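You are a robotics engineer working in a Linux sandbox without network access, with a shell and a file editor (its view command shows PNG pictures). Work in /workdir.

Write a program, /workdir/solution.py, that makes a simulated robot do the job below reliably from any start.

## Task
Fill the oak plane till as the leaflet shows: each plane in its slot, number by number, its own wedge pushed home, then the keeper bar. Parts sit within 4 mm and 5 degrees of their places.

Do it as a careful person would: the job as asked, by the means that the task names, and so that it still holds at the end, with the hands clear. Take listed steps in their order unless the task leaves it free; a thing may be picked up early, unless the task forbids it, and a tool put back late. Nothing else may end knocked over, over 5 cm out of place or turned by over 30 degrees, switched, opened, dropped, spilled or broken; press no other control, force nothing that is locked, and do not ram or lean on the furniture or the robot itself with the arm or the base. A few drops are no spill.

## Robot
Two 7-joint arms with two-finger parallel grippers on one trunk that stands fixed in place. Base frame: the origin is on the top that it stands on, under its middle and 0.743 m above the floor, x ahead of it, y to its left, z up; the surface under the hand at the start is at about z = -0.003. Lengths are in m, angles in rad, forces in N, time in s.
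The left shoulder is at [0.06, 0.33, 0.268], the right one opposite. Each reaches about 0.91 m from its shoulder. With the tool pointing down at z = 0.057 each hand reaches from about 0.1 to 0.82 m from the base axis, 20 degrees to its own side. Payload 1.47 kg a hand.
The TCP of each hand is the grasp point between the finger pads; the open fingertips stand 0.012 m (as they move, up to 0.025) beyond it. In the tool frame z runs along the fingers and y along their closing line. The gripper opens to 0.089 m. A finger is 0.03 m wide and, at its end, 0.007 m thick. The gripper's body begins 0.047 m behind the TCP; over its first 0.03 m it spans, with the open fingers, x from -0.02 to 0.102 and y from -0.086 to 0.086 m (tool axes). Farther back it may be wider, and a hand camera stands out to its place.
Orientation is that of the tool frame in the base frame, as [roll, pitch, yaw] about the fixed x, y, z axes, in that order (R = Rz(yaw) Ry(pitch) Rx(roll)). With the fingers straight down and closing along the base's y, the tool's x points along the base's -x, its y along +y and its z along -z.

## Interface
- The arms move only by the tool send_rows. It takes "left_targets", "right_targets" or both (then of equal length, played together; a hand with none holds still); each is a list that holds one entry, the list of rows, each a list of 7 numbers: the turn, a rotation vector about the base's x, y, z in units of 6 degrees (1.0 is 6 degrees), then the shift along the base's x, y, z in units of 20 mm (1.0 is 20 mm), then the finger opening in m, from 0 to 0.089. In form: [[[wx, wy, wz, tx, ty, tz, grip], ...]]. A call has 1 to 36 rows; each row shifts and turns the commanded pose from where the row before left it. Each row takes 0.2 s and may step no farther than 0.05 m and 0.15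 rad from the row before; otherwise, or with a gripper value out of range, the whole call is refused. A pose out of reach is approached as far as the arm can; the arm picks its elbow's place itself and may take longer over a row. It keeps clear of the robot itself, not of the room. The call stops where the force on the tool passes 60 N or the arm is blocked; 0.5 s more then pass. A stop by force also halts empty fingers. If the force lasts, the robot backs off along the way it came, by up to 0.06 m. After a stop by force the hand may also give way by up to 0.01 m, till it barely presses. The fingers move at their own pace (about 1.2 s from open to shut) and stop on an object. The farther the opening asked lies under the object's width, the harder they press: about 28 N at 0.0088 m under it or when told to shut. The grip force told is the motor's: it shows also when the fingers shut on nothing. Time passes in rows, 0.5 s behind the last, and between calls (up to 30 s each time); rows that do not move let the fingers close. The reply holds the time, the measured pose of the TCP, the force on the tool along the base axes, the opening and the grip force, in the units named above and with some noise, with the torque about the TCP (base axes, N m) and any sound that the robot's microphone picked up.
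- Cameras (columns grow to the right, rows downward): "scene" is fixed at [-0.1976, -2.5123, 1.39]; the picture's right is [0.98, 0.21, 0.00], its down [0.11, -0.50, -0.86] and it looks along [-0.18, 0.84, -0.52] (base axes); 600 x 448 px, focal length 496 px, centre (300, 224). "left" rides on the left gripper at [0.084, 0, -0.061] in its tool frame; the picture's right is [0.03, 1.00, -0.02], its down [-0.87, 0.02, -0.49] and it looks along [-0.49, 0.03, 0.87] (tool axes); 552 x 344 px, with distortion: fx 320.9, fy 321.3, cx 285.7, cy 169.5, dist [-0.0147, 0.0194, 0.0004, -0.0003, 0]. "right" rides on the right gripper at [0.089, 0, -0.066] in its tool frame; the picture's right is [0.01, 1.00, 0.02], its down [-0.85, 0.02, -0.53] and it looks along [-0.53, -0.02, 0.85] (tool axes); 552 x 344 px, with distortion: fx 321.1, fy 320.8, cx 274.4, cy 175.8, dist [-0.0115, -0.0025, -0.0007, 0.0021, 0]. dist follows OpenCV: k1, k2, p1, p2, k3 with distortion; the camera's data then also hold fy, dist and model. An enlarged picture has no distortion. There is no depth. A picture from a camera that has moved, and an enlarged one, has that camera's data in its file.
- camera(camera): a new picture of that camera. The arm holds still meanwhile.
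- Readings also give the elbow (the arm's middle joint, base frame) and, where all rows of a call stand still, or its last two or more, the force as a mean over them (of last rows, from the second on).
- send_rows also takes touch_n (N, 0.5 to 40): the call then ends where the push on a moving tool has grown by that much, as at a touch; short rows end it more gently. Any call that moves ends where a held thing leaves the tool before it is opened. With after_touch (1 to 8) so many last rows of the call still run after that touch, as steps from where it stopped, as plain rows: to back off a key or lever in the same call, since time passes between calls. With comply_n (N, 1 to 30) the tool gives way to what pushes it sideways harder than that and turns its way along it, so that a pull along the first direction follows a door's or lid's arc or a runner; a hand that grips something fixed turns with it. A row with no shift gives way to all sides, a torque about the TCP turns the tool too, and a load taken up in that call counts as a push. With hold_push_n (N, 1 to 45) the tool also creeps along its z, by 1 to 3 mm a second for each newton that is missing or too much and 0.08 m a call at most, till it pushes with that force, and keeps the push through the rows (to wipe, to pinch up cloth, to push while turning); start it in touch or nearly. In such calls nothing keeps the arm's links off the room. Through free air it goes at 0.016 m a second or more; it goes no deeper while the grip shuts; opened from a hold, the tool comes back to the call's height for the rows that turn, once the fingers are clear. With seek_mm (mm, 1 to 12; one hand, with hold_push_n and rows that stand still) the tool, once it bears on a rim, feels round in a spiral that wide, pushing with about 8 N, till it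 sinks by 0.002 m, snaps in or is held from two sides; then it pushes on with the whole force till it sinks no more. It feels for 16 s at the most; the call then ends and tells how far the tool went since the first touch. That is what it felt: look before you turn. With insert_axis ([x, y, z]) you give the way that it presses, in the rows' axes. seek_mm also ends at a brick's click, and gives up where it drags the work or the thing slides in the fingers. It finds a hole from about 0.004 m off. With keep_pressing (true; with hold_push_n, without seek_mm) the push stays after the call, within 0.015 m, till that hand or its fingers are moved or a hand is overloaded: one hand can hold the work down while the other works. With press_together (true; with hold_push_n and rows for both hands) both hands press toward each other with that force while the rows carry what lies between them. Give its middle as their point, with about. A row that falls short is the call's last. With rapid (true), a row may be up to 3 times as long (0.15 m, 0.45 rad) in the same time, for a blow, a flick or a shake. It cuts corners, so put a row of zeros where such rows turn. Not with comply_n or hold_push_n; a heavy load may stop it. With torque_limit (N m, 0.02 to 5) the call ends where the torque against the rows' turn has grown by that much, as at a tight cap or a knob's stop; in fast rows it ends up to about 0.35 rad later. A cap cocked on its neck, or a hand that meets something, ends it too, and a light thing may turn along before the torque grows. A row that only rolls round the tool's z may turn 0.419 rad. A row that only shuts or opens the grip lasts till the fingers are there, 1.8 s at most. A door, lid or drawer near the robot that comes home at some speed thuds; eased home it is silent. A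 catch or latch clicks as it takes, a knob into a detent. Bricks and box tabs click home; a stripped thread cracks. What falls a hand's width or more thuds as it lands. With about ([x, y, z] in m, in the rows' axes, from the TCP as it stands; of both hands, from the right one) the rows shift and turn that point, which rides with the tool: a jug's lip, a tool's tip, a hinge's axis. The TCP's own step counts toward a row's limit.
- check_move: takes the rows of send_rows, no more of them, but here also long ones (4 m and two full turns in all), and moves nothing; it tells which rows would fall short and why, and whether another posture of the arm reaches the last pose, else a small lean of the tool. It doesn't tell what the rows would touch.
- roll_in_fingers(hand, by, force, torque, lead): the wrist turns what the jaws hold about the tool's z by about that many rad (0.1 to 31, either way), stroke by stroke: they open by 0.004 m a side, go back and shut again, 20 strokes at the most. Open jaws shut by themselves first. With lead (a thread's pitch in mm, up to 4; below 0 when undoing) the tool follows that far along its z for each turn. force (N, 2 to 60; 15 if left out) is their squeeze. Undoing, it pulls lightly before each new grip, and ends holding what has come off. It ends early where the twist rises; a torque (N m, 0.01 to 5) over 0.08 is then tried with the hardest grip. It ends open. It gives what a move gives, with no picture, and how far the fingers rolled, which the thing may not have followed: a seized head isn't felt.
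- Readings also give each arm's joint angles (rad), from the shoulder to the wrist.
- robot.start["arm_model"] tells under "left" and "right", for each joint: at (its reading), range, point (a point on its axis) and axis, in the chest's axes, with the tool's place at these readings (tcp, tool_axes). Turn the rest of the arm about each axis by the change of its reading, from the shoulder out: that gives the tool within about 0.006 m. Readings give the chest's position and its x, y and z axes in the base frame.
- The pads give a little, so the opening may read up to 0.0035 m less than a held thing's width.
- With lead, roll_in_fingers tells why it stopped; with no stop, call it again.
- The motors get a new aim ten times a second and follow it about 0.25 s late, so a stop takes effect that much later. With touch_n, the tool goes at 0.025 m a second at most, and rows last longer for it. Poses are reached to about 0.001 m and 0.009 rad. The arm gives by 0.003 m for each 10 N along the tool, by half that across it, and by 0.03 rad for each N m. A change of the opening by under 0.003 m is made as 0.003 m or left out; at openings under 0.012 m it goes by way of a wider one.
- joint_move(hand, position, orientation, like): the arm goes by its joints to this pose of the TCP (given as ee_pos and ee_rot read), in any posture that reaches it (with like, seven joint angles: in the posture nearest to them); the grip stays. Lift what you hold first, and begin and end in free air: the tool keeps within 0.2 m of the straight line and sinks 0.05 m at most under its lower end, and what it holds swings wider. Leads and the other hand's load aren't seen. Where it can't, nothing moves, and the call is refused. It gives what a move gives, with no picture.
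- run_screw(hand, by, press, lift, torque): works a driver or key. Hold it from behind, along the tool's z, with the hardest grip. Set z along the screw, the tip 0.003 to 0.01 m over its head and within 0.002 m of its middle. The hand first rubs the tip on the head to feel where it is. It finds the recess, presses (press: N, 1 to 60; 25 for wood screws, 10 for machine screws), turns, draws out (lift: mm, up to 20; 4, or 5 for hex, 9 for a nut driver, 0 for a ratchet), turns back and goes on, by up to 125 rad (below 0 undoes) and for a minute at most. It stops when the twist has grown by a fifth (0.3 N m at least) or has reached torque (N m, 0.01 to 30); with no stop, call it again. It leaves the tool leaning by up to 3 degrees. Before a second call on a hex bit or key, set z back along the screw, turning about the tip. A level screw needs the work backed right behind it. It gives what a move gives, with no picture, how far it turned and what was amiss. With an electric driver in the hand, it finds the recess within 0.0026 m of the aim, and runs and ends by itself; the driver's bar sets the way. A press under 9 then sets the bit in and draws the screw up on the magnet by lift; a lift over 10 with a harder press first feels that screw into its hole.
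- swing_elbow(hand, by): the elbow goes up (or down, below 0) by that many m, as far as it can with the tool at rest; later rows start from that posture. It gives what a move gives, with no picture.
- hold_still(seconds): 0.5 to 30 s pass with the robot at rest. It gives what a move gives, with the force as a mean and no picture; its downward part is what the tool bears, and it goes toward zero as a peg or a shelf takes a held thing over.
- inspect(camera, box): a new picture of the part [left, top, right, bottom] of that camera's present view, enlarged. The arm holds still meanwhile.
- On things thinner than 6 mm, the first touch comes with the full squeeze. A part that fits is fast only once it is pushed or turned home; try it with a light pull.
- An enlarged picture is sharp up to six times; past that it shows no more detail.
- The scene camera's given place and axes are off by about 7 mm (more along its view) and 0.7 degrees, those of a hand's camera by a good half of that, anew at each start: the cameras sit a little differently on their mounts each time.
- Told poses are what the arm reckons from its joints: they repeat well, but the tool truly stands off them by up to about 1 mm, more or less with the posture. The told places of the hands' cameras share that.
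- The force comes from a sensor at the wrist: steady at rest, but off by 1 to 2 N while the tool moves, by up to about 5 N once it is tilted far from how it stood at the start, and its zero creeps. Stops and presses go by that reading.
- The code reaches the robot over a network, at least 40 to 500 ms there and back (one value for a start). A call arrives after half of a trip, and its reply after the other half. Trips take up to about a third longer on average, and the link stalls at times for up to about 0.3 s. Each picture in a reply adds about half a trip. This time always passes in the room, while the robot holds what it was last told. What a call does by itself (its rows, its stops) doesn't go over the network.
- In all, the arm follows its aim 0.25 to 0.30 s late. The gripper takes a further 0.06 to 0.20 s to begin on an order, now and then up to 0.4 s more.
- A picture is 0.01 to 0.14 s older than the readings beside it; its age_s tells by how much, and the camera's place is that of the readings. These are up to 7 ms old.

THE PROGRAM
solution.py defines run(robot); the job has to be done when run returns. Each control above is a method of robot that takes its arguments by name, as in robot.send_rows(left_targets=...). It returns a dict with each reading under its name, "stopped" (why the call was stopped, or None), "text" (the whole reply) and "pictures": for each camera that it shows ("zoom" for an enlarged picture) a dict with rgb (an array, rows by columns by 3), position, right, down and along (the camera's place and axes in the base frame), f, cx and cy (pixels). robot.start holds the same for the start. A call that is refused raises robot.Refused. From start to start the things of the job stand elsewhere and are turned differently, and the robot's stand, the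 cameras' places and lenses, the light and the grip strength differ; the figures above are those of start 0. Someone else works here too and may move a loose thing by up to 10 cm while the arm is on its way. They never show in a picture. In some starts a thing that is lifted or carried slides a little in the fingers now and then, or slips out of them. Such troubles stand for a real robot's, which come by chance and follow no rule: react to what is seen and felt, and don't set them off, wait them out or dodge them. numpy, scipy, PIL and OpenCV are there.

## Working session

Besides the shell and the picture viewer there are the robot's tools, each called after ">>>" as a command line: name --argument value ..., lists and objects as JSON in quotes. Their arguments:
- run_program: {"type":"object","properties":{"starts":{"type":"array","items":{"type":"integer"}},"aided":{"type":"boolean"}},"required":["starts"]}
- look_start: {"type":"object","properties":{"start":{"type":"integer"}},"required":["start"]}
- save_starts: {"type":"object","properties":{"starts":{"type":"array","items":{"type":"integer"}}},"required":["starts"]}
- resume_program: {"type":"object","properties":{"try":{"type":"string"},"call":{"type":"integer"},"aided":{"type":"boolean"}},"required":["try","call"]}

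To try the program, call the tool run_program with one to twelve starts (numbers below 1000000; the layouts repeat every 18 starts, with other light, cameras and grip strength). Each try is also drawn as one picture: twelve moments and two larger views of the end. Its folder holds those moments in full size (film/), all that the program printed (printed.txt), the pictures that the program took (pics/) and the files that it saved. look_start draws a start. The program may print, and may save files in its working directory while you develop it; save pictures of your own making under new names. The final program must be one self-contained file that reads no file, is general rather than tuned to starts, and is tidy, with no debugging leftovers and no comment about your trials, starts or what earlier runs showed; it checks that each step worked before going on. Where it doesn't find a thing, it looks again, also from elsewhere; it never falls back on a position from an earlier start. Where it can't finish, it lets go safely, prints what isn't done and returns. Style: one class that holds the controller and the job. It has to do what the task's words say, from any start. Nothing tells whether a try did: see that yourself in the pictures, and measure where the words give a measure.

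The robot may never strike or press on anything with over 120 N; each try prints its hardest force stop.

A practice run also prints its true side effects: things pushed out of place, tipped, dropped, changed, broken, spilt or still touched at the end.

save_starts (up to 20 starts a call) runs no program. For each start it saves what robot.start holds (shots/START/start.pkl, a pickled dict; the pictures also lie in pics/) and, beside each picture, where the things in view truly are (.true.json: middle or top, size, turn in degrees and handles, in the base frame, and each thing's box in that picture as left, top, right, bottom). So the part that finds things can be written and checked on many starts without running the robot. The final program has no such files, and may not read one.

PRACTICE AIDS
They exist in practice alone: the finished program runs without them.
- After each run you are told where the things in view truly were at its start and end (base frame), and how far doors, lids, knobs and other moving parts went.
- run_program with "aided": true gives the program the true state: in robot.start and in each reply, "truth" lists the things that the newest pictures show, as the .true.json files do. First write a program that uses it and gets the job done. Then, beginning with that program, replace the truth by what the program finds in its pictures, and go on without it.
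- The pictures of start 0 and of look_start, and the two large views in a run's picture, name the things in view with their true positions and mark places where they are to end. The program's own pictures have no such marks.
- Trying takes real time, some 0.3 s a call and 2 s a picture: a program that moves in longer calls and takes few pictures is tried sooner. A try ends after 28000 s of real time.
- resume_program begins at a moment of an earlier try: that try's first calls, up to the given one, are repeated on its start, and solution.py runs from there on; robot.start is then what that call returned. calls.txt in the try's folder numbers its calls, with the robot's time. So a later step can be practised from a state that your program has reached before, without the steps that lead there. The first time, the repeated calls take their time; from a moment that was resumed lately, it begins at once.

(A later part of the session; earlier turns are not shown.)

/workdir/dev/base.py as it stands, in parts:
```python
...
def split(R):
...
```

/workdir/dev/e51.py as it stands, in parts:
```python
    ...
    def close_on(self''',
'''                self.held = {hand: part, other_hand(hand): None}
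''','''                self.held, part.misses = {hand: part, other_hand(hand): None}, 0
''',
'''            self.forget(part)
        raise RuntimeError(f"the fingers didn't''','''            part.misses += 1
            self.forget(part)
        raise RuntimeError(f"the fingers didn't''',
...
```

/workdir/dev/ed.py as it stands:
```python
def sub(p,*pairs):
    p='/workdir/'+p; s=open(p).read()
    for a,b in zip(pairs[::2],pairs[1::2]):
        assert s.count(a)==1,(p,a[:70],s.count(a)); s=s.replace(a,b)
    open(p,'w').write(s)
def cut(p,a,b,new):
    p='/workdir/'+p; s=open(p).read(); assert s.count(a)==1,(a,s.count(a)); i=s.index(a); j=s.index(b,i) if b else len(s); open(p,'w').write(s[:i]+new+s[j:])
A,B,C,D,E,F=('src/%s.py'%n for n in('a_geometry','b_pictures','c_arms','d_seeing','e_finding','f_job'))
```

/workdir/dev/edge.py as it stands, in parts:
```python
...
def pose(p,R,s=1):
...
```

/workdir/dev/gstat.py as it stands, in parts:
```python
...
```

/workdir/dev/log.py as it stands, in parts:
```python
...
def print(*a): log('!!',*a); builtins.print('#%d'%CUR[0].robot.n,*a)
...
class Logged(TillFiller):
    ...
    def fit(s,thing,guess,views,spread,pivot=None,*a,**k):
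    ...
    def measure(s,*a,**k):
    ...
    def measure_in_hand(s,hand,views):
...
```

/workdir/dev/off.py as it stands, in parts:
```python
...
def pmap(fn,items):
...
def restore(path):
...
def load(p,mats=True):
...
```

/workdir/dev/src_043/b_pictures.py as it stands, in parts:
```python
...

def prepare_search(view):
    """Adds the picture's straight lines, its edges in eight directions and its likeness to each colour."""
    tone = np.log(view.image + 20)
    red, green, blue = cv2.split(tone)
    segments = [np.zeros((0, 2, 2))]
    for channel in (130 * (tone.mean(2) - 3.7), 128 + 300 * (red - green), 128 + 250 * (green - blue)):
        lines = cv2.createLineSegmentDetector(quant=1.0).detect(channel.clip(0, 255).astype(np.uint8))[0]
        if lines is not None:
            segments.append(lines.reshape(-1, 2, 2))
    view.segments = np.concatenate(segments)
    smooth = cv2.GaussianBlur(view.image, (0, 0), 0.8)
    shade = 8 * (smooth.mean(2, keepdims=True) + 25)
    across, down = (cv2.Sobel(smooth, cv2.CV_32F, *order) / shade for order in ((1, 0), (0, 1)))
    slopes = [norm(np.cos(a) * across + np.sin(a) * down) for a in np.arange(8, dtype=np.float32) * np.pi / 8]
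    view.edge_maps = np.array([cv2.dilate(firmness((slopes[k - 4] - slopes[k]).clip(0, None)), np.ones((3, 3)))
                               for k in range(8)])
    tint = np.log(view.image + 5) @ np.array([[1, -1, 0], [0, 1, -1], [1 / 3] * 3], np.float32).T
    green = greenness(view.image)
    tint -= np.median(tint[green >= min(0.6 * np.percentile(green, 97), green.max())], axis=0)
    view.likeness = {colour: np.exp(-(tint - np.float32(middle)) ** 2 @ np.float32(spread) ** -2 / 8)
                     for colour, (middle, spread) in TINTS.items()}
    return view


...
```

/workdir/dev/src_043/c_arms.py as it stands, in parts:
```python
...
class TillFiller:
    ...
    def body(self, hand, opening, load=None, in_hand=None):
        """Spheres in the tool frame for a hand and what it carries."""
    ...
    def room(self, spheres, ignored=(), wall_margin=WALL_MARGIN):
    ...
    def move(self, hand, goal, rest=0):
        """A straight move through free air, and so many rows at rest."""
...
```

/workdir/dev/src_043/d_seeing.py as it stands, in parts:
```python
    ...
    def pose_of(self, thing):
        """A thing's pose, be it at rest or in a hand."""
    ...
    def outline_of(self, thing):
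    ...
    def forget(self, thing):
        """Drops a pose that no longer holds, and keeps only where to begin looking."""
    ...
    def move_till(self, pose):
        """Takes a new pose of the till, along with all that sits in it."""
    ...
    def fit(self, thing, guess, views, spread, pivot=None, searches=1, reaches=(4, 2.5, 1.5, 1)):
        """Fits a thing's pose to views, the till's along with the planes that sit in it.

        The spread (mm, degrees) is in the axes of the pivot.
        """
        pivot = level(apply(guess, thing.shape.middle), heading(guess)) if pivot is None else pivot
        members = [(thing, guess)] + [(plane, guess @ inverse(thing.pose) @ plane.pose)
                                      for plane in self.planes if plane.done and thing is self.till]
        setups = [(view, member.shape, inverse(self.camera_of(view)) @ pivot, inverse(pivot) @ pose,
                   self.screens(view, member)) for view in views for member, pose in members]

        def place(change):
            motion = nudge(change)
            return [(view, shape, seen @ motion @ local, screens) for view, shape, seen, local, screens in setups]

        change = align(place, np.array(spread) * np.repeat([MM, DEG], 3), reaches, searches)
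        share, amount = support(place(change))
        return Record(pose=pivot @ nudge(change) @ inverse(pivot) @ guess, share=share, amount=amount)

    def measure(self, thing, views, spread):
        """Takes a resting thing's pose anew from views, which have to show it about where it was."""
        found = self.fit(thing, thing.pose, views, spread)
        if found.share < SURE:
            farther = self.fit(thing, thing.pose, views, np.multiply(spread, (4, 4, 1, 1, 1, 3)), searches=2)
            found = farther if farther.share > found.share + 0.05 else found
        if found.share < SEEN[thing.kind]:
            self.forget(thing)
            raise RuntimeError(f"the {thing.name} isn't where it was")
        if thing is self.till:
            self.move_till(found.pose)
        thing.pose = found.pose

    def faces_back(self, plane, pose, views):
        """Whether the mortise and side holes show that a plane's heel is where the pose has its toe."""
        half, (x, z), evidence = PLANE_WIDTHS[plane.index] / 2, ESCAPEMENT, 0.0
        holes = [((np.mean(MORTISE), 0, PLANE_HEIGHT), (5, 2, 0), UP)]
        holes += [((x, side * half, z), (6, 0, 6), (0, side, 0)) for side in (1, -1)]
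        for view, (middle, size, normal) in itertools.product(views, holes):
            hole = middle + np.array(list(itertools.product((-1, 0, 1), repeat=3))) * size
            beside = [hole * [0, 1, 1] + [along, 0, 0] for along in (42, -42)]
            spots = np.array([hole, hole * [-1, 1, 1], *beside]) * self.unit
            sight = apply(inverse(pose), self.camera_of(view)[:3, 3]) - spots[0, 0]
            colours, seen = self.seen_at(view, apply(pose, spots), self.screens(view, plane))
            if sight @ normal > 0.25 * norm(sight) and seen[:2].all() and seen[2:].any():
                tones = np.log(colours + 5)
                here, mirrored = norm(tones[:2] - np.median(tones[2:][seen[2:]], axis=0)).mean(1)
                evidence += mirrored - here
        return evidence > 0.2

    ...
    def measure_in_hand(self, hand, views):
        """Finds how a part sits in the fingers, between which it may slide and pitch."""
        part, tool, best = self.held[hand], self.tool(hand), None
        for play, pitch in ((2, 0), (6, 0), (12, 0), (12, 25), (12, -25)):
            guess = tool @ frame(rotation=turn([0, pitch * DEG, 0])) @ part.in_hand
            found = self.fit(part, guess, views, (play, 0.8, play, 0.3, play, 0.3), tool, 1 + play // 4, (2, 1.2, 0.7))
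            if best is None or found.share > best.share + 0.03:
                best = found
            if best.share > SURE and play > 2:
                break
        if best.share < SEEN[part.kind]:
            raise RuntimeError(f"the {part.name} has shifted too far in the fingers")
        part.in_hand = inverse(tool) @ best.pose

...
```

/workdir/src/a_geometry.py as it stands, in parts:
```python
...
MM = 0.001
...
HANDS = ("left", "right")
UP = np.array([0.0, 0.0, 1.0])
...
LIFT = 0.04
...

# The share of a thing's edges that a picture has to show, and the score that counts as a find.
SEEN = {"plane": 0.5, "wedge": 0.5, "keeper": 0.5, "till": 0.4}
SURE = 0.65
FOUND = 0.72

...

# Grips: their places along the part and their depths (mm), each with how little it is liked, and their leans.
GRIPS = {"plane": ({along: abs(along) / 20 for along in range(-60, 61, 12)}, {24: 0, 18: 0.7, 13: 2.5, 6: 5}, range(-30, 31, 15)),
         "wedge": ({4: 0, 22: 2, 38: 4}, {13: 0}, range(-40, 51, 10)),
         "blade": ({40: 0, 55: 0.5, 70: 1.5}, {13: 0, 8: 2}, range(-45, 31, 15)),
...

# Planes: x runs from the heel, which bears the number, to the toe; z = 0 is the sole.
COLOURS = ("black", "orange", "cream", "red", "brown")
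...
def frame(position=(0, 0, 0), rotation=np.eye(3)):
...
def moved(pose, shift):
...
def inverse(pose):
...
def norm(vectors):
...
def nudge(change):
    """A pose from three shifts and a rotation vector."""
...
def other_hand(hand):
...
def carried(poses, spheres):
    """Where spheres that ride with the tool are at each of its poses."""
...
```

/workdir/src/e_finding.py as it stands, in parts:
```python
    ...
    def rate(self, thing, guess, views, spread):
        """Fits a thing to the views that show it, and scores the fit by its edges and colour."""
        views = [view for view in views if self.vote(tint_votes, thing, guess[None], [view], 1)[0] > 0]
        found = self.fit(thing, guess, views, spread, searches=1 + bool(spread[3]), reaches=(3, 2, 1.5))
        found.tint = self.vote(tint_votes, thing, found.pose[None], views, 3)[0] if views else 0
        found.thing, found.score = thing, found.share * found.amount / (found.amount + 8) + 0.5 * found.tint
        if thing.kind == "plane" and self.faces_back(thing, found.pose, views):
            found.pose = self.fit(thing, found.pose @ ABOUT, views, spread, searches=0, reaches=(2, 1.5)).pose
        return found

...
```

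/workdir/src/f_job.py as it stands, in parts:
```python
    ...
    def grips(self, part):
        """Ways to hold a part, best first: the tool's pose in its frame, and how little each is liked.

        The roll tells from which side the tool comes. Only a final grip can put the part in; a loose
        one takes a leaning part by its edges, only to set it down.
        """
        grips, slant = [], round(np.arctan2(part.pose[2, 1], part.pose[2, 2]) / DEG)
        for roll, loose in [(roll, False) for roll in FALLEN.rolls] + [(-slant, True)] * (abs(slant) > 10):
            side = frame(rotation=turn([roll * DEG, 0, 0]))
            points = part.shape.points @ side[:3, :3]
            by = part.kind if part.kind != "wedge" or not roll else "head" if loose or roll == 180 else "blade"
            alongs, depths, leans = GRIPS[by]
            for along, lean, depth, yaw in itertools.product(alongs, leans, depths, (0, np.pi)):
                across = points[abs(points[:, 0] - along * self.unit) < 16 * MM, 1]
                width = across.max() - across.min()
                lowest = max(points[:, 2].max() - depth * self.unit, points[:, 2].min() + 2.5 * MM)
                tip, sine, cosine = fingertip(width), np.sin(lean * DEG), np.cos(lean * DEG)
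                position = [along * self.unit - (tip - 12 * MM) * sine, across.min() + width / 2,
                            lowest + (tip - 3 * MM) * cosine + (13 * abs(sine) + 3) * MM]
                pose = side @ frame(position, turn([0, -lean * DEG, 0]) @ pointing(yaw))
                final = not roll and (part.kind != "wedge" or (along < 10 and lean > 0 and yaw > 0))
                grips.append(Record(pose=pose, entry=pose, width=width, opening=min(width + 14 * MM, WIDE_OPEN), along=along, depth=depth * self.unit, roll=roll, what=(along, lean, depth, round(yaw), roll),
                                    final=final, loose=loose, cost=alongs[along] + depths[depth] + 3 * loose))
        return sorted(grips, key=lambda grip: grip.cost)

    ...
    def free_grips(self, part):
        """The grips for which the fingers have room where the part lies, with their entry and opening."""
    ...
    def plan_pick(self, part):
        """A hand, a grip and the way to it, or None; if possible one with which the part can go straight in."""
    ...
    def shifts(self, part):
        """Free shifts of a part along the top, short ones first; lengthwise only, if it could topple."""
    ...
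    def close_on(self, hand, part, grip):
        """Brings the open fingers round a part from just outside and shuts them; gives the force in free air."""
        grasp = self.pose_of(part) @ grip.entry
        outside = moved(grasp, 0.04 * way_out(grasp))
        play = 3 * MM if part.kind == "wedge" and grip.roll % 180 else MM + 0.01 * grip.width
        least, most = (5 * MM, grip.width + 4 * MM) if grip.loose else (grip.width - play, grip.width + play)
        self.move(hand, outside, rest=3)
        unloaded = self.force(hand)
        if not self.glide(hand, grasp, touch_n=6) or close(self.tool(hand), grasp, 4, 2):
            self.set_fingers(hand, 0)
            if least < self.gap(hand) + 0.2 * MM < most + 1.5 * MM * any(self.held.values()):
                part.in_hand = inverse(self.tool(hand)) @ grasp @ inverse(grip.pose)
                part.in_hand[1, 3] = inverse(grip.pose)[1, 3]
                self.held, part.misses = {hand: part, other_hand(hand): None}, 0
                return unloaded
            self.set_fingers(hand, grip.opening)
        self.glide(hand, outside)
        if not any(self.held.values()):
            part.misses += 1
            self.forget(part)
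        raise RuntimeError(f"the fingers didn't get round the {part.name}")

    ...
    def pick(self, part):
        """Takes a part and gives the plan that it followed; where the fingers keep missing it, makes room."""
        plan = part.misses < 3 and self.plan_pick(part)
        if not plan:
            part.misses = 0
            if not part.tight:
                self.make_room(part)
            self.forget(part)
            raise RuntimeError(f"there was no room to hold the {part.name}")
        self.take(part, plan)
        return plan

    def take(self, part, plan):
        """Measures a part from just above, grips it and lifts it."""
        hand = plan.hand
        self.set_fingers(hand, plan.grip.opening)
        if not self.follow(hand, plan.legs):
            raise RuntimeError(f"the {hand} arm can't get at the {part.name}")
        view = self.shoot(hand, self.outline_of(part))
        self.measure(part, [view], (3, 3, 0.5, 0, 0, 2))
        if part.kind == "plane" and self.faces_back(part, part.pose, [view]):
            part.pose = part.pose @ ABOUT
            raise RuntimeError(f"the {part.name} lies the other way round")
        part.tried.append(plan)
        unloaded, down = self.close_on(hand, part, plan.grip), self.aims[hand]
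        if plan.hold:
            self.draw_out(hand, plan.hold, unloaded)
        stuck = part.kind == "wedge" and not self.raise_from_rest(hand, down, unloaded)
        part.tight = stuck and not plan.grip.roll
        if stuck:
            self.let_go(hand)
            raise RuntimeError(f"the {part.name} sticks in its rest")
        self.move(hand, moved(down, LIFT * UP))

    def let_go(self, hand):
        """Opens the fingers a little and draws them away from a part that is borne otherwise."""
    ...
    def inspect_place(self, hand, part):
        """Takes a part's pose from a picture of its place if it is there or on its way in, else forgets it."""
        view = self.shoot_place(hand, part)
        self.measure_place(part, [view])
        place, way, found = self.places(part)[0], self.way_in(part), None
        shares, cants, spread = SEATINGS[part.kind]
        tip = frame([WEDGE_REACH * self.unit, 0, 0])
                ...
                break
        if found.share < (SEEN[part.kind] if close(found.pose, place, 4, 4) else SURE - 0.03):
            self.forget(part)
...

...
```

```bash
cd /workdir/dev && cat > e64.py <<'EOF'
from ed import *
cut(D,'    def measure(self, thing, views, spread):','    def faces_back(self','''    def measure(self, thing, views, spread, slides=()):
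        """Takes a resting thing's pose anew from views, which have to show it about where it was.

        Its long edges fit also where it has slid lengthwise, so such slides (mm) are tried as well.
        """
        found = self.fit(thing, thing.pose, views, spread)
        for slide in slides:
            found = better(found, self.fit(thing, thing.pose @ frame([slide * MM, 0, 0]), views, spread))
        if found.share < SURE:
            wider = np.multiply(spread, (4, 4, 1, 1, 1, 3))
            found = better(found, self.fit(thing, thing.pose, views, wider, searches=2))
        if found.share < SEEN[thing.kind]:
            self.forget(thing)
            raise RuntimeError(f"the {thing.name} isn't where it was")
        if thing is self.till:
            self.move_till(found.pose)
        thing.pose = found.pose

''')
sub(B,'''def prepare_search(view):''','''def better(usual, other):
    """Of two fits the usual one, unless the pictures show clearly more of the other."""
    return other if other.share > usual.share + 0.04 else usual


def prepare_search(view):''')
sub(F,'self.measure(part, [view], (3, 3, 0.5, 0, 0, 2))','self.measure(part, [view], (3, 3, 0.5, 0, 0, 2), slides=(10, -10, 20, -20, 30, -30))',
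'else SURE - 0.03):','else LIKELY):')
sub(D,'''            if best is None or found.share > best.share + 0.03:
                best = found
''','''            best = better(best or found, found)
''')
sub(A,'''# The share of a thing's edges that a picture has to show, and the score that counts as a find.
SEEN = {"plane": 0.5, "wedge": 0.5, "keeper": 0.5, "till": 0.4}
SURE = 0.65
FOUND = 0.72''','''# The share of a thing's edges that a picture has to show: where it is expected, elsewhere, and to look no further.
SEEN = {"plane": 0.5, "wedge": 0.5, "keeper": 0.5, "till": 0.4}
LIKELY = 0.62
SURE = 0.7

# The score, of edges and colour together, that counts as a find.
FOUND = 0.72''')
EOF
python3 e64.py; cat > t44.py <<'EOF'
"""re-run logged take / in_hand measurements with the present code"""
from off import *
def one(p):
    d=pickle.load(open(p,'rb'))
    if d['tag'] not in('take','pick','in_hand'): return
    f,V,d,by=restore(p); part=by[d['thing']]
    try:
        if d['tag']=='in_hand': f.measure_in_hand([h for h in HANDS if f.held[h]][0],V)
        else: f.measure(part,V,(3,3,.5,0,0,2),slides=(10,-10,20,-20,30,-30))
    except RuntimeError as e: return p,str(e)
    M=frame(part.shape.middle); T=inverse(d['result']@M)@f.pose_of(part)@M
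    if norm(T[:3,3])>.0012: return p,d['tag'],T[:3,3]*1e3
    return 0
R=pmap(one,sorted(glob.glob('../runs/04*/f*.pkl')))
print(sum(r==0 for r in R)); [print(*r) for r in R if r]
EOF
python3 t44.py
```

```text
530
../runs/042_start10/f0074_black_plane.pkl pick [-2.91 -0.   -0.01]
../runs/042_start10/f0339_black_wedge.pkl in_hand [ 1.22  0.   -0.14]
../runs/042_start13/f0204_orange_plane.pkl pick [-3.37 -0.01  0.1 ]
../runs/042_start13/f0282_cream_plane.pkl pick [35.48  0.01  0.11]
../runs/042_start13/f0440_orange_wedge.pkl in_hand [-0.2  -0.02 -1.89]
../runs/042_start17/f0159_orange_plane.pkl pick [-1.92  0.   -0.06]
../runs/042_start17/f0471_cream_wedge.pkl the cream wedge isn't where it was
../runs/042_start2/f0272_brown_plane.pkl pick [-2.58 -0.01 -0.04]
../runs/042_start2/f0445_cream_wedge.pkl pick [-5.14 -0.01  0.09]
../runs/042_start2/f0482_cream_wedge.pkl pick [-20.84  -0.02   0.12]
../runs/042_start2/f0493_cream_wedge.pkl in_hand [ 1.16 -0.03 -0.35]
../runs/042_start8/f0094_orange_plane.pkl pick [2.95 0.   0.06]
../runs/042_start8/f0117_orange_plane.pkl pick [ 3.04  0.   -0.03]
../runs/042_start8/f0220_brown_plane.pkl pick [ 3.28 -0.    0.04]
../runs/043_start21/f0307_brown_wedge.pkl take [-0.01 -1.25 -0.08]
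../runs/043_start23/f0354_red_wedge.pkl take [12.66  0.77 -0.49]
../runs/043_start23/f0378_red_wedge.pkl take [-1.36 -0.28  0.01]
../runs/043_start24/f0046_black_plane.pkl take [3.26 0.01 0.06]
../runs/043_start24/f0066_orange_plane.pkl take [ 3.21 -0.01  0.13]
../runs/043_start30/f0301_cream_wedge.pkl take [ 8.57 -0.   -0.1 ]
../runs/043_start30/f0318_cream_wedge.pkl take [ 0.29 -0.05 -1.72]
../runs/043_start30/f0365_cream_wedge.pkl take [ 3.32 12.91 -0.39]
../runs/043_start30/f0393_cream_wedge.pkl take [ -4.94 -12.55   0.44]
../runs/046_start23/f0406_red_wedge.pkl take [13.88 -0.02 -0.09]
../runs/046_start23/f0446_brown_wedge.pkl take [12.83  0.06  0.16]
```

```bash
cd /workdir/runs && for x in "042_start10 f0074" "042_start13 f0204" "042_start13 f0282" "042_start17 f0159" "042_start2 f0272" "042_start8 f0094" "042_start8 f0220" "042_start17 f0471" "042_start2 f0482"; do set -- $x; grep -h "fit $2_" $1/log.txt | cut -c1-140; done
```

```text
 fit f0074_black_plane pick share 0.73 of 32 change [1. 0.1 -0. 0. 0. 0. ] ERR [0.4 -0.1 0. ] 0.1
 fit f0204_orange_plane pick share 0.75 of 33 change [1.3 0.2 0.1 0. 0. 0.2] ERR [1.1 0.4 -1. ] 0.2
 fit f0282_cream_plane pick share 0.69 of 32 change [-1.4 -0.4 0. 0. 0. -0. ] ERR [-2.2 0. -0.8] -179.7
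 fit f0159_orange_plane pick share 0.85 of 48 change [0.4 -0.8 0.2 -0. 0. 0.1] ERR [1.3 -0.3 -1.4] 0.3
 fit f0272_brown_plane pick share 0.79 of 44 change [1.8 -0.2 -0. 0. 0. -0. ] ERR [0.7 0.1 -0.8] 0.1
 fit f0094_orange_plane pick share 0.74 of 33 change [-1.8 0.1 -0. 0. 0. 0. ] ERR [-1.7 0.1 0.3] -0.1
 fit f0220_brown_plane pick share 0.76 of 38 change [-2.3 -0.6 -0.2 0. 0. -0.1] ERR [-1.9 -0. -0.1] 0.0
 fit f0471_cream_wedge pick share 0.77 of 26 change [-19.3 -10.6 0. 0. 0. 29.4] ERR [1.2 -0.2 -0.2] 0.3
 fit f0482_cream_wedge pick share 0.71 of 26 change [0.1 0.4 0.1 0. 0. 0.1] ERR [0.1 -0.7 1.1] -0.2
```

```bash
cd /workdir/dev && cat > t45.py <<'EOF'
from off import *
for p in '042_start2/f0482_cream_wedge 042_start2/f0445_cream_wedge 043_start23/f0354_red_wedge 046_start23/f0406_red_wedge 046_start23/f0446_brown_wedge 042_start13/f0282_cream_plane 042_start10/f0074_black_plane 042_start13/f0204_orange_plane 042_start2/f0272_brown_plane 043_start24/f0046_black_plane'.split():
    f,V,d,by=restore('../runs/%s.pkl'%p); t=by[d['thing']]
    print(p,*['%.0f:%.2f/%.0f'%((inverse(d['result'])@r.pose)[0,3]*1e3,r.share,r.amount) for r in (f.fit(t,t.pose@frame([s*MM,0,0]),V,(3,3,.5,0,0,2)) for s in (0,10,-10,20,-20,30,-30))])
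EOF
python3 t45.py
```

```text
042_start2/f0482_cream_wedge -0:0.72/26 -1:0.72/26 -7:0.64/28 21:0.53/21 -21:0.77/11 25:0.52/21 -34:0.51/25
042_start2/f0445_cream_wedge -4:0.53/25 1:0.41/24 -9:0.49/25 24:0.36/18 -9:0.49/25 36:0.59/28 -28:0.48/11
043_start23/f0354_red_wedge 0:0.51/21 13:0.61/25 -11:0.35/23 13:0.59/25 -25:0.38/25 35:0.42/10 -26:0.38/25
046_start23/f0406_red_wedge -8:0.57/57 0:0.65/57 -25:0.59/44 14:0.88/49 -25:0.60/44 14:0.88/49 -38:0.50/38
046_start23/f0446_brown_wedge -0:0.66/49 13:0.85/47 -5:0.58/49 13:0.85/47 -25:0.59/42 35:0.68/39 -25:0.60/42
042_start13/f0282_cream_plane 0:0.70/32 10:0.53/33 -1:0.69/32 19:0.64/25 -20:0.59/31 35:0.88/27 -23:0.56/29
042_start10/f0074_black_plane -3:0.72/32 14:0.65/29 -3:0.72/32 14:0.65/29 -14:0.59/31 22:0.64/40 -36:0.55/28
042_start13/f0204_orange_plane -3:0.77/33 15:0.77/31 -6:0.70/34 16:0.78/31 -16:0.63/39 26:0.67/30 -28:0.50/43
042_start2/f0272_brown_plane -3:0.75/48 14:0.68/39 -8:0.60/57 14:0.68/39 -14:0.53/57 23:0.57/37 -28:0.46/49
043_start24/f0046_black_plane 3:0.74/36 11:0.60/46 -1:0.75/35 16:0.58/48 -15:0.52/32 37:0.63/42 -34:0.57/30
```

```bash
cd /workdir/dev && cat > e65.py <<'EOF'
from ed import *
sub(D,'''    def measure(self, thing, views, spread, slides=()):''','''    def measure(self, thing, views, spread):''',
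'''        Its long edges fit also where it has slid lengthwise, so such slides (mm) are tried as well.''','''        A wedge's long edges fit also where it has slid lengthwise, so such slides are tried as well.''',
'for slide in slides:','for slide in (10, -10, 20, -20) if thing.kind == "wedge" else ():',
'''        return Record(pose=pivot @ nudge(change) @ inverse(pivot) @ guess, share=share, amount=amount)''',
'''        pose = pivot @ nudge(change) @ inverse(pivot) @ guess
        return Record(pose=pose, share=share, amount=amount, evidence=share * amount / (amount + 8))''')
sub(B,'return other if other.share > usual.share + 0.04 else usual','return other if other.evidence > usual.evidence + 0.03 else usual')
sub(E,'found.share * found.amount / (found.amount + 8) + 0.5 * found.tint','found.evidence + 0.5 * found.tint')
sub(F,', slides=(10, -10, 20, -20, 30, -30))',')')
EOF
python3 e65.py; sed -i 's/,slides=(10,-10,20,-20,30,-30)//; s/>.0012/>.0035/' t44.py; python3 t44.py; cd ..; python3 dev/gstat.py 038 04 | tail -60
```

```text
547
../runs/042_start17/f0471_cream_wedge.pkl the cream wedge isn't where it was
../runs/042_start2/f0445_cream_wedge.pkl pick [-5.14 -0.01  0.09]
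../runs/043_start23/f0354_red_wedge.pkl take [12.66  0.77 -0.49]
../runs/043_start30/f0301_cream_wedge.pkl take [ 8.57 -0.   -0.1 ]
../runs/043_start30/f0365_cream_wedge.pkl take [ 3.32 12.91 -0.39]
../runs/043_start30/f0393_cream_wedge.pkl take [ -4.94 -12.55   0.44]
../runs/046_start23/f0406_red_wedge.pkl take [13.88 -0.02 -0.09]
../runs/046_start23/f0446_brown_wedge.pkl take [12.83  0.06  0.16]
043_35 #500 red (2, -30, 13, 3, 62) F[-0.4,-2.2,7.2] g24.4 [11, -62, 0] red wedge slipped out of the right
043_35 #522 red (2, -30, 13, 3, 64) F[0.3,0.1,2.3] g23.9 [10, -64, 1] red wedge slipped out of the left 
042_6 #390 ora (2, -15, 9, 3, -115) F[0.7,1.4,7.7] g12.8 [10, 115, 5] ok
043_35 #440 red (2, -15, 13, 3, 60) F[0.4,3.9,12.9] g0.0 [11, -60, 0] fingers didn't get round the red w
043_35 #271 cre (2, 0, 9, 0, 76) F[0.0,-0.4,1.1] g23.5 [-4, -76, -2] ok
043_35 #420 red (12, -15, 13, 0, 60) F[0.5,0.0,2.7] g22.9 [11, -60, 0] red wedge slipped out of the right
043_35 #459 red (12, -15, 13, 3, 65) F[-2.3,0.9,22.5] g12.0 [10, -65, 1] red wedge slipped out of the right
043_35 #481 red (12, -15, 13, 3, 59) F[0.8,-0.5,9.9] g0.0 [10, -59, 1] fingers didn't get round the red w
042_17 #503 cre (2, -15, 13, 0, 90) F[0.0,0.3,0.0] g24.5 [-3, -90, 0] ok
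038_4 #343 bla (55, -30, 13, 0, -90) F[0.6,0.0,0.3] g11.5 [10, 64, 0] ok
042_6 #315 bla (55, -30, 13, 3, 90) F[0.4,0.2,0.1] g10.8 [13, -90, 0] ok
038_7 #425 bla (55, -15, 13, 0, 90) F[-0.4,0.4,-0.3] g12.0 [9, -86, -15] ok
043_35 #294 cre (55, -15, 13, 0, 90) F[1.6,1.2,3.9] g12.8 [-2, -90, 0] cream wedge slipped out of the lef
043_35 #542 red (55, -15, 13, 3, 90) F[-0.1,0.0,1.1] g15.5 [13, -90, 0] ok
038_0 #509 cre (55, 0, 13, 0, -90) F[0.1,0.0,0.3] g14.4 [2, 90, 0] ok
038_0 #593 red (55, 0, 13, 0, 90) F[0.7,-0.1,1.7] g14.4 [16, -90, 0] ok
038_0 #686 bro (55, 0, 13, 0, 90) F[0.3,-0.3,0.2] g14.9 [17, -90, 0] ok
038_1 #466 cre (55, 0, 13, 0, 90) F[-0.8,0.5,0.2] g14.5 [11, -90, 0] ok
038_11 #425 ora (55, 0, 8, 0, -90) F[0.1,0.4,0.0] g18.5 [13, 63, 0] fingers didn't get round the orang
038_11 #518 ora (55, 0, 13, 0, -90) F[-0.4,-0.1,3.1] g18.5 [12, 68, -1] fingers didn't get round the orang
038_11 #791 bro (55, 0, 13, 0, 90) F[0.2,0.0,0.7] g15.5 [3, -90, 0] ok
038_3 #716 bro (55, 0, 13, 0, 90) F[0.3,-1.0,0.5] g15.6 [18, -90, -1] ok
038_4 #381 bla (55, 0, 13, 0, -90) F[-0.2,-0.2,0.8] g14.4 [10, 64, 0] ok
038_4 #527 cre (55, 0, 13, 0, 90) F[0.8,0.1,-0.7] g14.4 [12, -90, 0] ok
038_4 #612 red (55, 0, 13, 0, -90) F[1.0,0.2,-0.8] g14.4 [-1, 90, 0] ok
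038_7 #495 ora (55, 0, 13, 0, 90) F[-0.1,0.1,-0.5] g14.5 [-5, -90, 0] ok
042_10 #330 bla (55, 0, 13, 0, -90) F[0.9,-0.4,-0.7] g13.9 [16, 90, 0] ok
042_10 #408 ora (55, 0, 13, 3, -90) F[0.3,0.0,-0.7] g13.9 [16, 92, 4] ok
042_10 #626 bro (55, 0, 13, 0, -90) F[0.0,0.5,-0.6] g13.9 [18, 90, 0] ok
042_13 #503 cre (55, 0, 13, 0, -90) F[0.1,-0.5,-0.2] g16.1 [-1, 90, 0] fingers didn't get round the cream
042_17 #520 cre (55, 0, 13, 0, 90) F[-0.4,0.4,-0.2] g15.6 [-3, -90, 0] ok
042_6 #415 ora (55, 0, 13, 0, -90) F[0.5,0.5,0.3] g14.4 [0, 90, 0] ok
042_6 #490 cre (55, 0, 13, 3, -90) F[0.4,0.6,0.3] g14.0 [14, 90, 0] ok
042_13 #521 cre (55, 30, 13, 0, -90) F[0.5,0.2,0.2] g15.1 [-1, 90, 0] ok
042_2 #655 bro (70, -30, 13, 0, 90) F[-0.8,-0.4,0.1] g10.4 [31, -117, -20] ok
038_7 #763 bro (70, -15, 13, 0, -90) F[0.1,0.0,-0.7] g12.5 [11, 90, 0] ok
042_10 #543 red (70, -15, 13, 0, 90) F[0.3,0.8,-0.9] g12.0 [18, -90, 0] ok
042_13 #430 ora (70, -15, 13, 0, -90) F[0.6,-1.1,-0.2] g13.2 [12, 85, 0] ok
042_17 #611 red (70, -15, 13, 3, -90) F[1.9,-1.0,0.3] g12.2 [13, 90, 0] ok
042_17 #684 bro (70, -15, 13, 3, -90) F[-0.1,0.4,-0.2] g12.9 [13, 90, 0] ok
042_6 #297 bla (70, -15, 13, 0, 90) F[-1.0,1.5,4.7] g8.5 [13, -90, 0] black wedge slipped out of the rig
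043_35 #315 cre (70, -15, 13, 0, 90) F[-4.7,-0.3,8.6] g0.0 [-2, -90, 0] fingers didn't get round the cream
038_3 #390 bla (70, 0, 13, 0, 90) F[0.5,-0.4,0.2] g12.7 [18, -90, 0] ok
038_3 #537 cre (70, 0, 13, 0, 90) F[0.3,-0.5,0.0] g12.7 [4, -90, 0] ok
038_3 #626 red (70, 0, 13, 0, -90) F[0.3,-1.1,0.0] g12.7 [18, 90, -2] ok
043_23 #180 bla (70, 0, 13, 0, 90) F[-0.1,0.3,-0.4] g13.2 [3, -90, 0] ok
043_30 #338 cre (2, -15, 9, 3, 180) F[0.1,0.7,-0.2] g14.0 [0, -178, 0] fingers didn't get round the cream
043_30 #396 cre (2, -15, 9, 0, 180) F[-0.1,-0.2,-0.7] g14.0 [0, -177, 0] fingers didn't get round the cream
042_2 #485 cre (2, 0, 13, 3, 180) F[-0.5,-0.2,-0.2] g10.4 [2, -177, 10] ok
043_30 #368 cre (2, 0, 9, 3, 180) F[-0.5,0.4,0.1] g14.0 [0, -178, 0] fingers didn't get round the cream
043_35 #334 cre (2, 15, 13, 0, 180) F[-0.2,-0.1,0.7] g11.5 [-6, 176, 10] ok
042_2 #466 cre (12, -15, 13, 0, 180) F[-0.6,-0.8,5.5] g12.4 [5, -180, 1] fingers didn't get round the cream
```

```bash
cd /workdir/dev && cat > e66.py <<'EOF'
from ed import *
cut(A,'# Grips: their places along','# Planes: x runs','''# Grips: their places along the part (mm), depths (mm) and leans (degrees), each with how little it is liked.
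LEANS = dict.fromkeys(range(-30, 31, 15), 0)
GRIPS = {"plane": ({along: abs(along) / 20 for along in range(-60, 61, 12)}, {24: 0, 18: 0.7, 13: 2.5, 6: 5}, LEANS),
         "wedge": ({4: 0, 22: 2, 38: 4, 54: 3}, {13: 0}, dict.fromkeys(range(-40, 51, 10), 0)),
         "blade": ({40: 0, 55: 0.5, 70: 1.5}, {13: 0, 8: 2}, {0: 0, 15: 0, 30: 0, -15: 3, -30: 3, -45: 3}),
         "head": ({2: 0, 12: 1}, {13: 0, 9: 1.5, 6: 3}, LEANS),
         "keeper": ({along: abs(along) / 12 for along in range(-80, 81, 20)}, {18: 0, 9: 2}, LEANS)}

''')
sub(A,'{4: 0, 22: 2, 38: 4, 54: 3}','{4: 0, 22: 2, 38: 4}')
sub(F,'cost=alongs[along] + depths[depth] + 3 * loose','cost=alongs[along] + depths[depth] + leans[lean] + 3 * loose',
'''        play = 3 * MM if part.kind == "wedge" and grip.roll % 180 else MM + 0.01 * grip.width
        least, most = (5 * MM, grip.width + 4 * MM) if grip.loose else (grip.width - play, grip.width + play)
''','''        least, most = 0.99 * grip.width - MM, 1.01 * grip.width + MM
        if grip.loose or (part.kind == "wedge" and grip.roll % 180):
            least, most = 5 * MM, grip.width + 5 * MM
''',
'''                self.held, part.misses = {hand: part, other_hand(hand): None}, 0
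''','''                self.held = {hand: part, other_hand(hand): None}
''',
'''            part.misses += 1
            self.forget(part)''','''            self.forget(part)''',
'''        part.tried.append(plan)
''','''        part.tried.append(plan)
        part.misses += 1
''',
'''        if stuck:
            self.let_go(hand)
            raise RuntimeError(f"the {part.name} sticks in its rest")
        self.move(hand, moved(down, LIFT * UP))
''','''        if not stuck:
            self.move(hand, moved(down, LIFT * UP))
        part.misses = 0
        if stuck:
            self.let_go(hand)
            raise RuntimeError(f"the {part.name} sticks in its rest")
''')
EOF
python3 e66.py; cat t31.py; ls ../runs/043_start35/v*fallen*
```

```text
"""offline: find_fallen, then fetch with the fake robot"""
from off import *
import io,traceback
def six(T): return np.r_[T[:3,3]*1e3,Rotation.from_matrix(T[:3,:3]).as_euler('xyz',degrees=True)].round()
def one(p):
    out=[p[8:]]; f,views,d,by=load(p); part=by[d['parts'][0]]; t0=time.time(); cache='/tmp/pose_'+p[8:].replace('/','_')
    def say(*a): out.append('  %.0fs '%(time.time()-t0)+' '.join(map(str,a)))
    if os.path.exists(cache): part.pose=pickle.load(open(cache,'rb'))
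    else: f.find_fallen(part,[prepare_search(v) for v in views]); pickle.dump(part.pose,open(cache,'wb'))
    o=d['state']['truth'].get(part.name,{}); say(six(part.pose@frame(part.shape.middle)),o.get('centre'),o.get('tilt'))
    f.shoot=f.faces_back=f.measure=f.measure_in_hand=lambda *a,**k:None
    def again(part,a): raise RuntimeError('look again')
    f.find_again=again
    def close_on(h,pt,g): say("close",pt.name,h,g.what,'cost %.1f'%g.cost,six(f.pose_of(pt)@g.entry)); f.robot.width=g.width; return TillFiller.close_on(f,h,pt,g)
    def stroke(h,pt,s):
        r=TillFiller.stroke_for(f,h,pt,s)
        if r: say('stroke',h,(s*1e3).round(),six(r[0]),r[1:])
        return r
    def sd(h): pt=f.held[h]; TillFiller.set_down(f,h); say("set down",pt.pose is not None and six(pt.pose))
    f.close_on=close_on; f.stroke_for=stroke; f.set_down=sd
    sr=f.robot.send_rows
    def rows(**k):
        r=sr(**k); return dict(r,stopped='touch') if k.get('touch_n')==4 and 'True' in out[-1] else r
    f.robot.send_rows=rows
    for k in range(2):
        try: say('over',f.fetch(part)); break
        except RuntimeError as e:
            say(e,part.near); break
        except Exception: say(traceback.format_exc()); break
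    return '\n'.join(out)
import re
for r in pmap(one,[q for a in sys.argv[1:] for q in glob.glob('../runs/%s_start%s/v%04d*.pkl'%(*a.split('_')[:2],int(a.split('_')[2])))]): print(re.sub(' +',' ',r))
../runs/043_start35/v0263_fallen_cream_wedge.pkl
../runs/043_start35/v0286_fallen_cream_wedge.pkl
../runs/043_start35/v0307_fallen_cream_wedge.pkl
../runs/043_start35/v0327_fallen_cream_wedge.pkl
../runs/043_start35/v0413_fallen_red_wedge.pkl
../runs/043_start35/v0432_fallen_red_wedge.pkl
../runs/043_start35/v0452_fallen_red_wedge.pkl
../runs/043_start35/v0473_fallen_red_wedge.pkl
../runs/043_start35/v0493_fallen_red_wedge.pkl
../runs/043_start35/v0514_fallen_red_wedge.pkl
../runs/043_start35/v0535_fallen_red_wedge.pkl
```

```bash
cd /workdir/dev && cat > e67.py <<'EOF'
from ed import *
sub(F,'''        if not stuck:
            self.move(hand, moved(down, LIFT * UP))
        part.misses = 0
        if stuck:
            self.let_go(hand)
            raise RuntimeError(f"the {part.name} sticks in its rest")
''','''        if stuck:
            self.let_go(hand)
            raise RuntimeError(f"the {part.name} sticks in its rest")
        self.move(hand, moved(down, LIFT * UP))
        part.misses = 0
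''','plan = part.misses < 3 and self.plan_pick(part)','plan = (part.misses < 3 or part.tight) and self.plan_pick(part)')
EOF
python3 e67.py; cat > t46.py <<'EOF'
from off import *
for p in sys.argv[1:]:
    f,views,d,by=load(p); part=by[d['parts'][0]]; part.pose=pickle.load(open('/tmp/pose_'+p[8:].replace('/','_'),'rb'))
    print([(g.what,round(float(g.cost),1)) for g in f.free_grips(part)][:30], f.outline_of(part)[:,2].min()-f.top)
    for g in f.grips(part):
        if g.what[:2] in((55,0),(40,0)) and g.what[3]==0 and abs(g.roll)==90:
            T=part.pose@g.pose; sp=carried(T[None],f.body('left',g.width+.004))[0]; print(g.what,T[2,1:3],(sp[:,2].min()-f.top)*1e3,f.room(sp,[part]).min()*1e3)
    print([s*1e3 for s in f.shifts(part)])
EOF
python3 t31.py 043_35_413 043_35_286; python3 t46.py ../runs/043_start35/v0413_fallen_red_wedge.pkl; python3 see.py /tmp/a.png 3 0.9 ../runs/043_start35/v0413_fallen_red_wedge.pkl
```

```text
043_start35/v0413_fallen_red_wedge.pkl
 28s [ 264. -267. 11. -60. -0. -6.] None None
 29s close red wedge right (12, -15, 13, 0, 60) cost 5.8 [ 229. -263. 36. 180. -15. 174.]
 30s set down False
 30s look again [ 0.42 -0.32 0. ]
043_start35/v0286_fallen_cream_wedge.pkl
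 7s [ 421. -321. -2. -90. -0. 121.] None None
 8s close cream wedge right (55, 0, 13, 0, 90) cost 0.8 [ 422. -312. 19. 180. 0. -59.]
 11s close cream wedge left (4, 10, 13, 3, 0) cost 0.0 [ 430. -258. 130. 135. -7. -28.]
 11s over left
[((2, -30, 13, 0, 60), 4.8), ((2, -30, 13, 3, 60), 4.8), ((2, -15, 13, 0, 60), 4.8), ((2, -15, 13, 3, 60), 4.8), ((2, 0, 13, 0, 60), 4.8), ((2, 0, 13, 3, 60), 4.8), ((2, 15, 13, 0, 60), 4.8), ((2, 15, 13, 3, 60), 4.8), ((2, 30, 13, 0, 60), 4.8), ((2, 30, 13, 3, 60), 4.8), ((12, -30, 13, 0, 60), 5.8), ((12, -30, 13, 3, 60), 5.8), ((12, -15, 13, 0, 60), 5.8), ((12, -15, 13, 3, 60), 5.8), ((12, 0, 13, 0, 60), 5.8), ((12, 0, 13, 3, 60), 5.8), ((12, 15, 13, 0, 60), 5.8), ((12, 15, 13, 3, 60), 5.8), ((12, 30, 13, 0, 60), 5.8), ((12, 30, 13, 3, 60), 5.8), ((2, -30, 9, 0, 60), 6.3), ((2, -30, 9, 3, 60), 6.3), ((2, -15, 9, 0, 60), 6.3), ((2, -15, 9, 3, 60), 6.3), ((2, 0, 9, 0, 60), 6.3), ((2, 0, 9, 3, 60), 6.3), ((2, 15, 9, 0, 60), 6.3), ((2, 15, 9, 3, 60), 6.3), ((2, 30, 9, 0, 60), 6.3), ((2, 30, 9, 3, 60), 6.3)] 0.00728770714200144
(40, 0, 13, 0, 90) [ 0.51 -0.86] 5.031569995132822 8.031569995132822
(40, 0, 13, 0, -90) [-0.51  0.86] -207.87526543587975 -256.8752654358797
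(55, 0, 13, 0, 90) [ 0.51 -0.86] 5.045196231407512 8.045196231407512
(55, 0, 13, 0, -90) [-0.51  0.86] -208.8011897841593 -257.8011897841593
(40, 0, 8, 0, 90) [ 0.51 -0.86] 6.902840881063391 9.902840881063392
(40, 0, 8, 0, -90) [-0.51  0.86] -209.7465363218103 -258.7465363218103
(55, 0, 8, 0, 90) [ 0.51 -0.86] 6.916467117338081 9.916467117338081
(55, 0, 8, 0, -90) [-0.51  0.86] -210.67246067008986 -259.6724606700899
[array([39.79, -4.09,  0.  ]), array([-39.79,   4.09,   0.  ]), array([79.58, -8.18,  0.  ]), array([-79.58,   8.18,   0.  ]), array([129.32, -13.29,   0.  ]), array([-129.32,   13.29,    0.  ]), array([198.95, -20.45,   0.  ]), array([-198.95,   20.45,    0.  ])]
```

View /tmp/a.png

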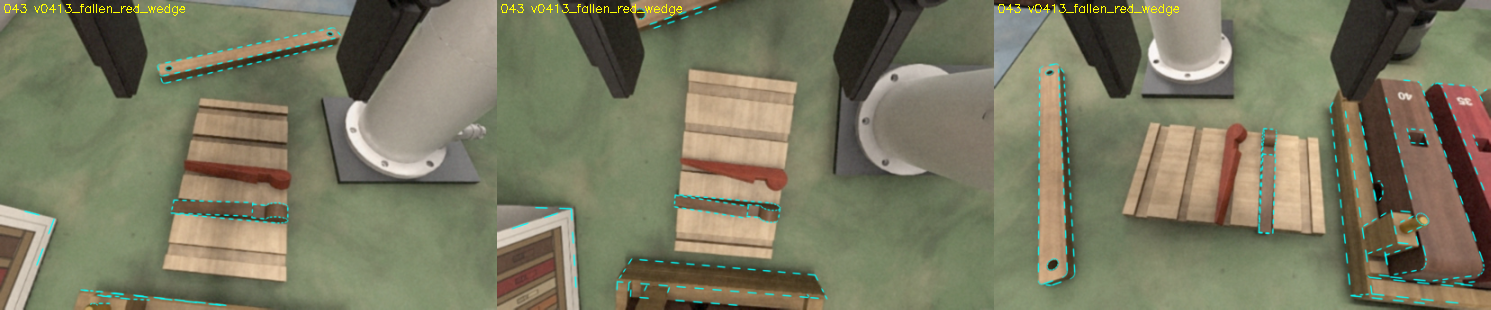

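```bash
cd /workdir/dev && cat > e68.py <<'EOF'
from ed import *
sub(A,'''"head": ({2: 0, 12: 1}, {13: 0, 9: 1.5, 6: 3}, LEANS),''','''"head": ({2: 0, 12: 1, 32: 1.5, 45: 2.5}, {15: 0, 13: 0.7, 9: 2, 6: 3.5}, {0: 0, 15: 2, -15: 2, 30: 3, -30: 3}),''')
EOF
python3 e68.py; python3 t31.py 043_35_413 043_35_263 043_35_327 043_35_307 042_2_477 042_2_478 042_2_479 042_6_383 042_6_384 042_6_290 042_6_291; ls ../runs/042_start{2,6}/v*fallen*wedge* ../runs/038_start{11,4}/v*fallen*wedge*| tr '\n' ' ' | sed 's/..\/runs\///g; s/_fallen//g; s/_wedge.pkl//g'
```

```text
043_start35/v0413_fallen_red_wedge.pkl
 0s [ 264. -267. 11. -60. -0. -6.] None None
 1s close red wedge right (32, -15, 15, 0, 60) cost 6.5 [ 250. -268. 34. 180. -15. 174.]
 2s set down False
 2s look again [ 0.42 -0.32 0. ]
043_start35/v0263_fallen_cream_wedge.pkl
 70s [ 443. -338. -3. -76. -2. 30.] None None
 71s close cream wedge right (2, 0, 9, 0, 76) cost 5.6 [ 400. -362. 19. -180. 2. -150.]
 71s set down False
 71s look again [ 0.42 -0.32 0. ]
043_start35/v0327_fallen_cream_wedge.pkl
 82s [ 426. -329. -6. 176. 10. 115.] None None
 84s close cream wedge right (2, 15, 15, 0, 180) cost 2.0 [ 444. -373. 26. -176. 5. -64.]
 84s close cream wedge left (70, 30, 13, 3, 90) cost 1.5 [ 465. -280. 134. 131. -21. 57.]
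 85s close cream wedge right (4, 10, 13, 3, 0) cost 0.0 [ 428. -217. 130. 135. -7. -173.]
 86s over right
043_start35/v0307_fallen_cream_wedge.pkl
 7s [ 426. -323. -2. -90. 0. 122.] None None
 9s close cream wedge right (55, 0, 13, 0, 90) cost 0.7 [ 426. -314. 20. 180. 0. -58.]
 11s close cream wedge left (4, 10, 13, 3, 0) cost 0.0 [ 430. -258. 130. 135. -7. -28.]
 12s over left
042_start2/v0478_fallen_cream_wedge.pkl
 68s [ 300. -293. 5. -178. 0. -1.] [0.319, -0.348, 0.001] 169
 72s close cream wedge right (2, -15, 15, 3, 180) cost 6.5 [ 261. -292. 29. -178. 15. -1.]
 72s close cream wedge left (55, -45, 13, 3, 90) cost 3.5 [ 315. -285. 140. 125. 30. -35.]
 74s close cream wedge right (4, 10, 13, 3, 0) cost 0.0 [ 424. -318. 137. 135. -7. -173.]
 74s over right
042_start6/v0383_fallen_orange_wedge.pkl
 43s [ 255. -267. 11. 111. 5. 9.] [0.255, -0.267, 0.01] 118
 44s close orange wedge right (2, -15, 9, 3, -111) cost 7.0 [ 217. -273. 41. -180. 20. 9.]
 46s set down False
 46s look again [ 0.3 -0.52 0. ]
042_start6/v0290_fallen_black_wedge.pkl
 5s [ 281. -348. 13. -90. 0. 30.] [0.281, -0.349, 0.013] 90
 6s close black wedge right (70, 0, 13, 0, 90) cost 4.7 [ 302. -343. 37. 176. 0. -150.]
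 13s close black wedge left (4, 10, 13, 3, 0) cost 0.0 [ 353. -160. 134. 135. -7. -28.]
 13s over left
038_start11/v0318_black 038_start11/v0398_orange 038_start11/v0418_orange 038_start11/v0438_orange 038_start11/v0456_orange 038_start11/v0474_orange 038_start11/v0492_orange 038_start11/v0511_orange 038_start11/v0544_cream 038_start11/v0553_cream 038_start11/v0562_cream 038_start11/v0571_cream 038_start11/v0580_cream 038_start11/v0589_cream 038_start11/v0598_cream 038_start11/v0621_red 038_start11/v0636_red 038_start11/v0654_red 038_start11/v0672_red 038_start11/v0689_red 038_start11/v0707_red 038_start11/v0724_red 038_start11/v0753_brown 038_start11/v0775_brown 038_start11/v0783_brown 038_start4/v0302_black 038_start4/v0318_black 038_start4/v0336_black 038_start4/v0459_orange 038_start4/v0520_cream 038_start4/v0605_red 042_start2/v0345_black 042_start2/v0405_cream 042_start2/v0424_cream 042_start2/v0441_cream 042_start2/v0459_cream 042_start2/v0478_cream 042_start2/v0567_red 042_start2/v0641_brown 042_start2/v0648_brown 042_start6/v0290_black 042_start6/v0308_black 042_start6/v0383_orange 042_start6/v0407_orange 042_start6/v0483_cream 042_start6/v0557_red 042_start6/v0876_brown 
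```

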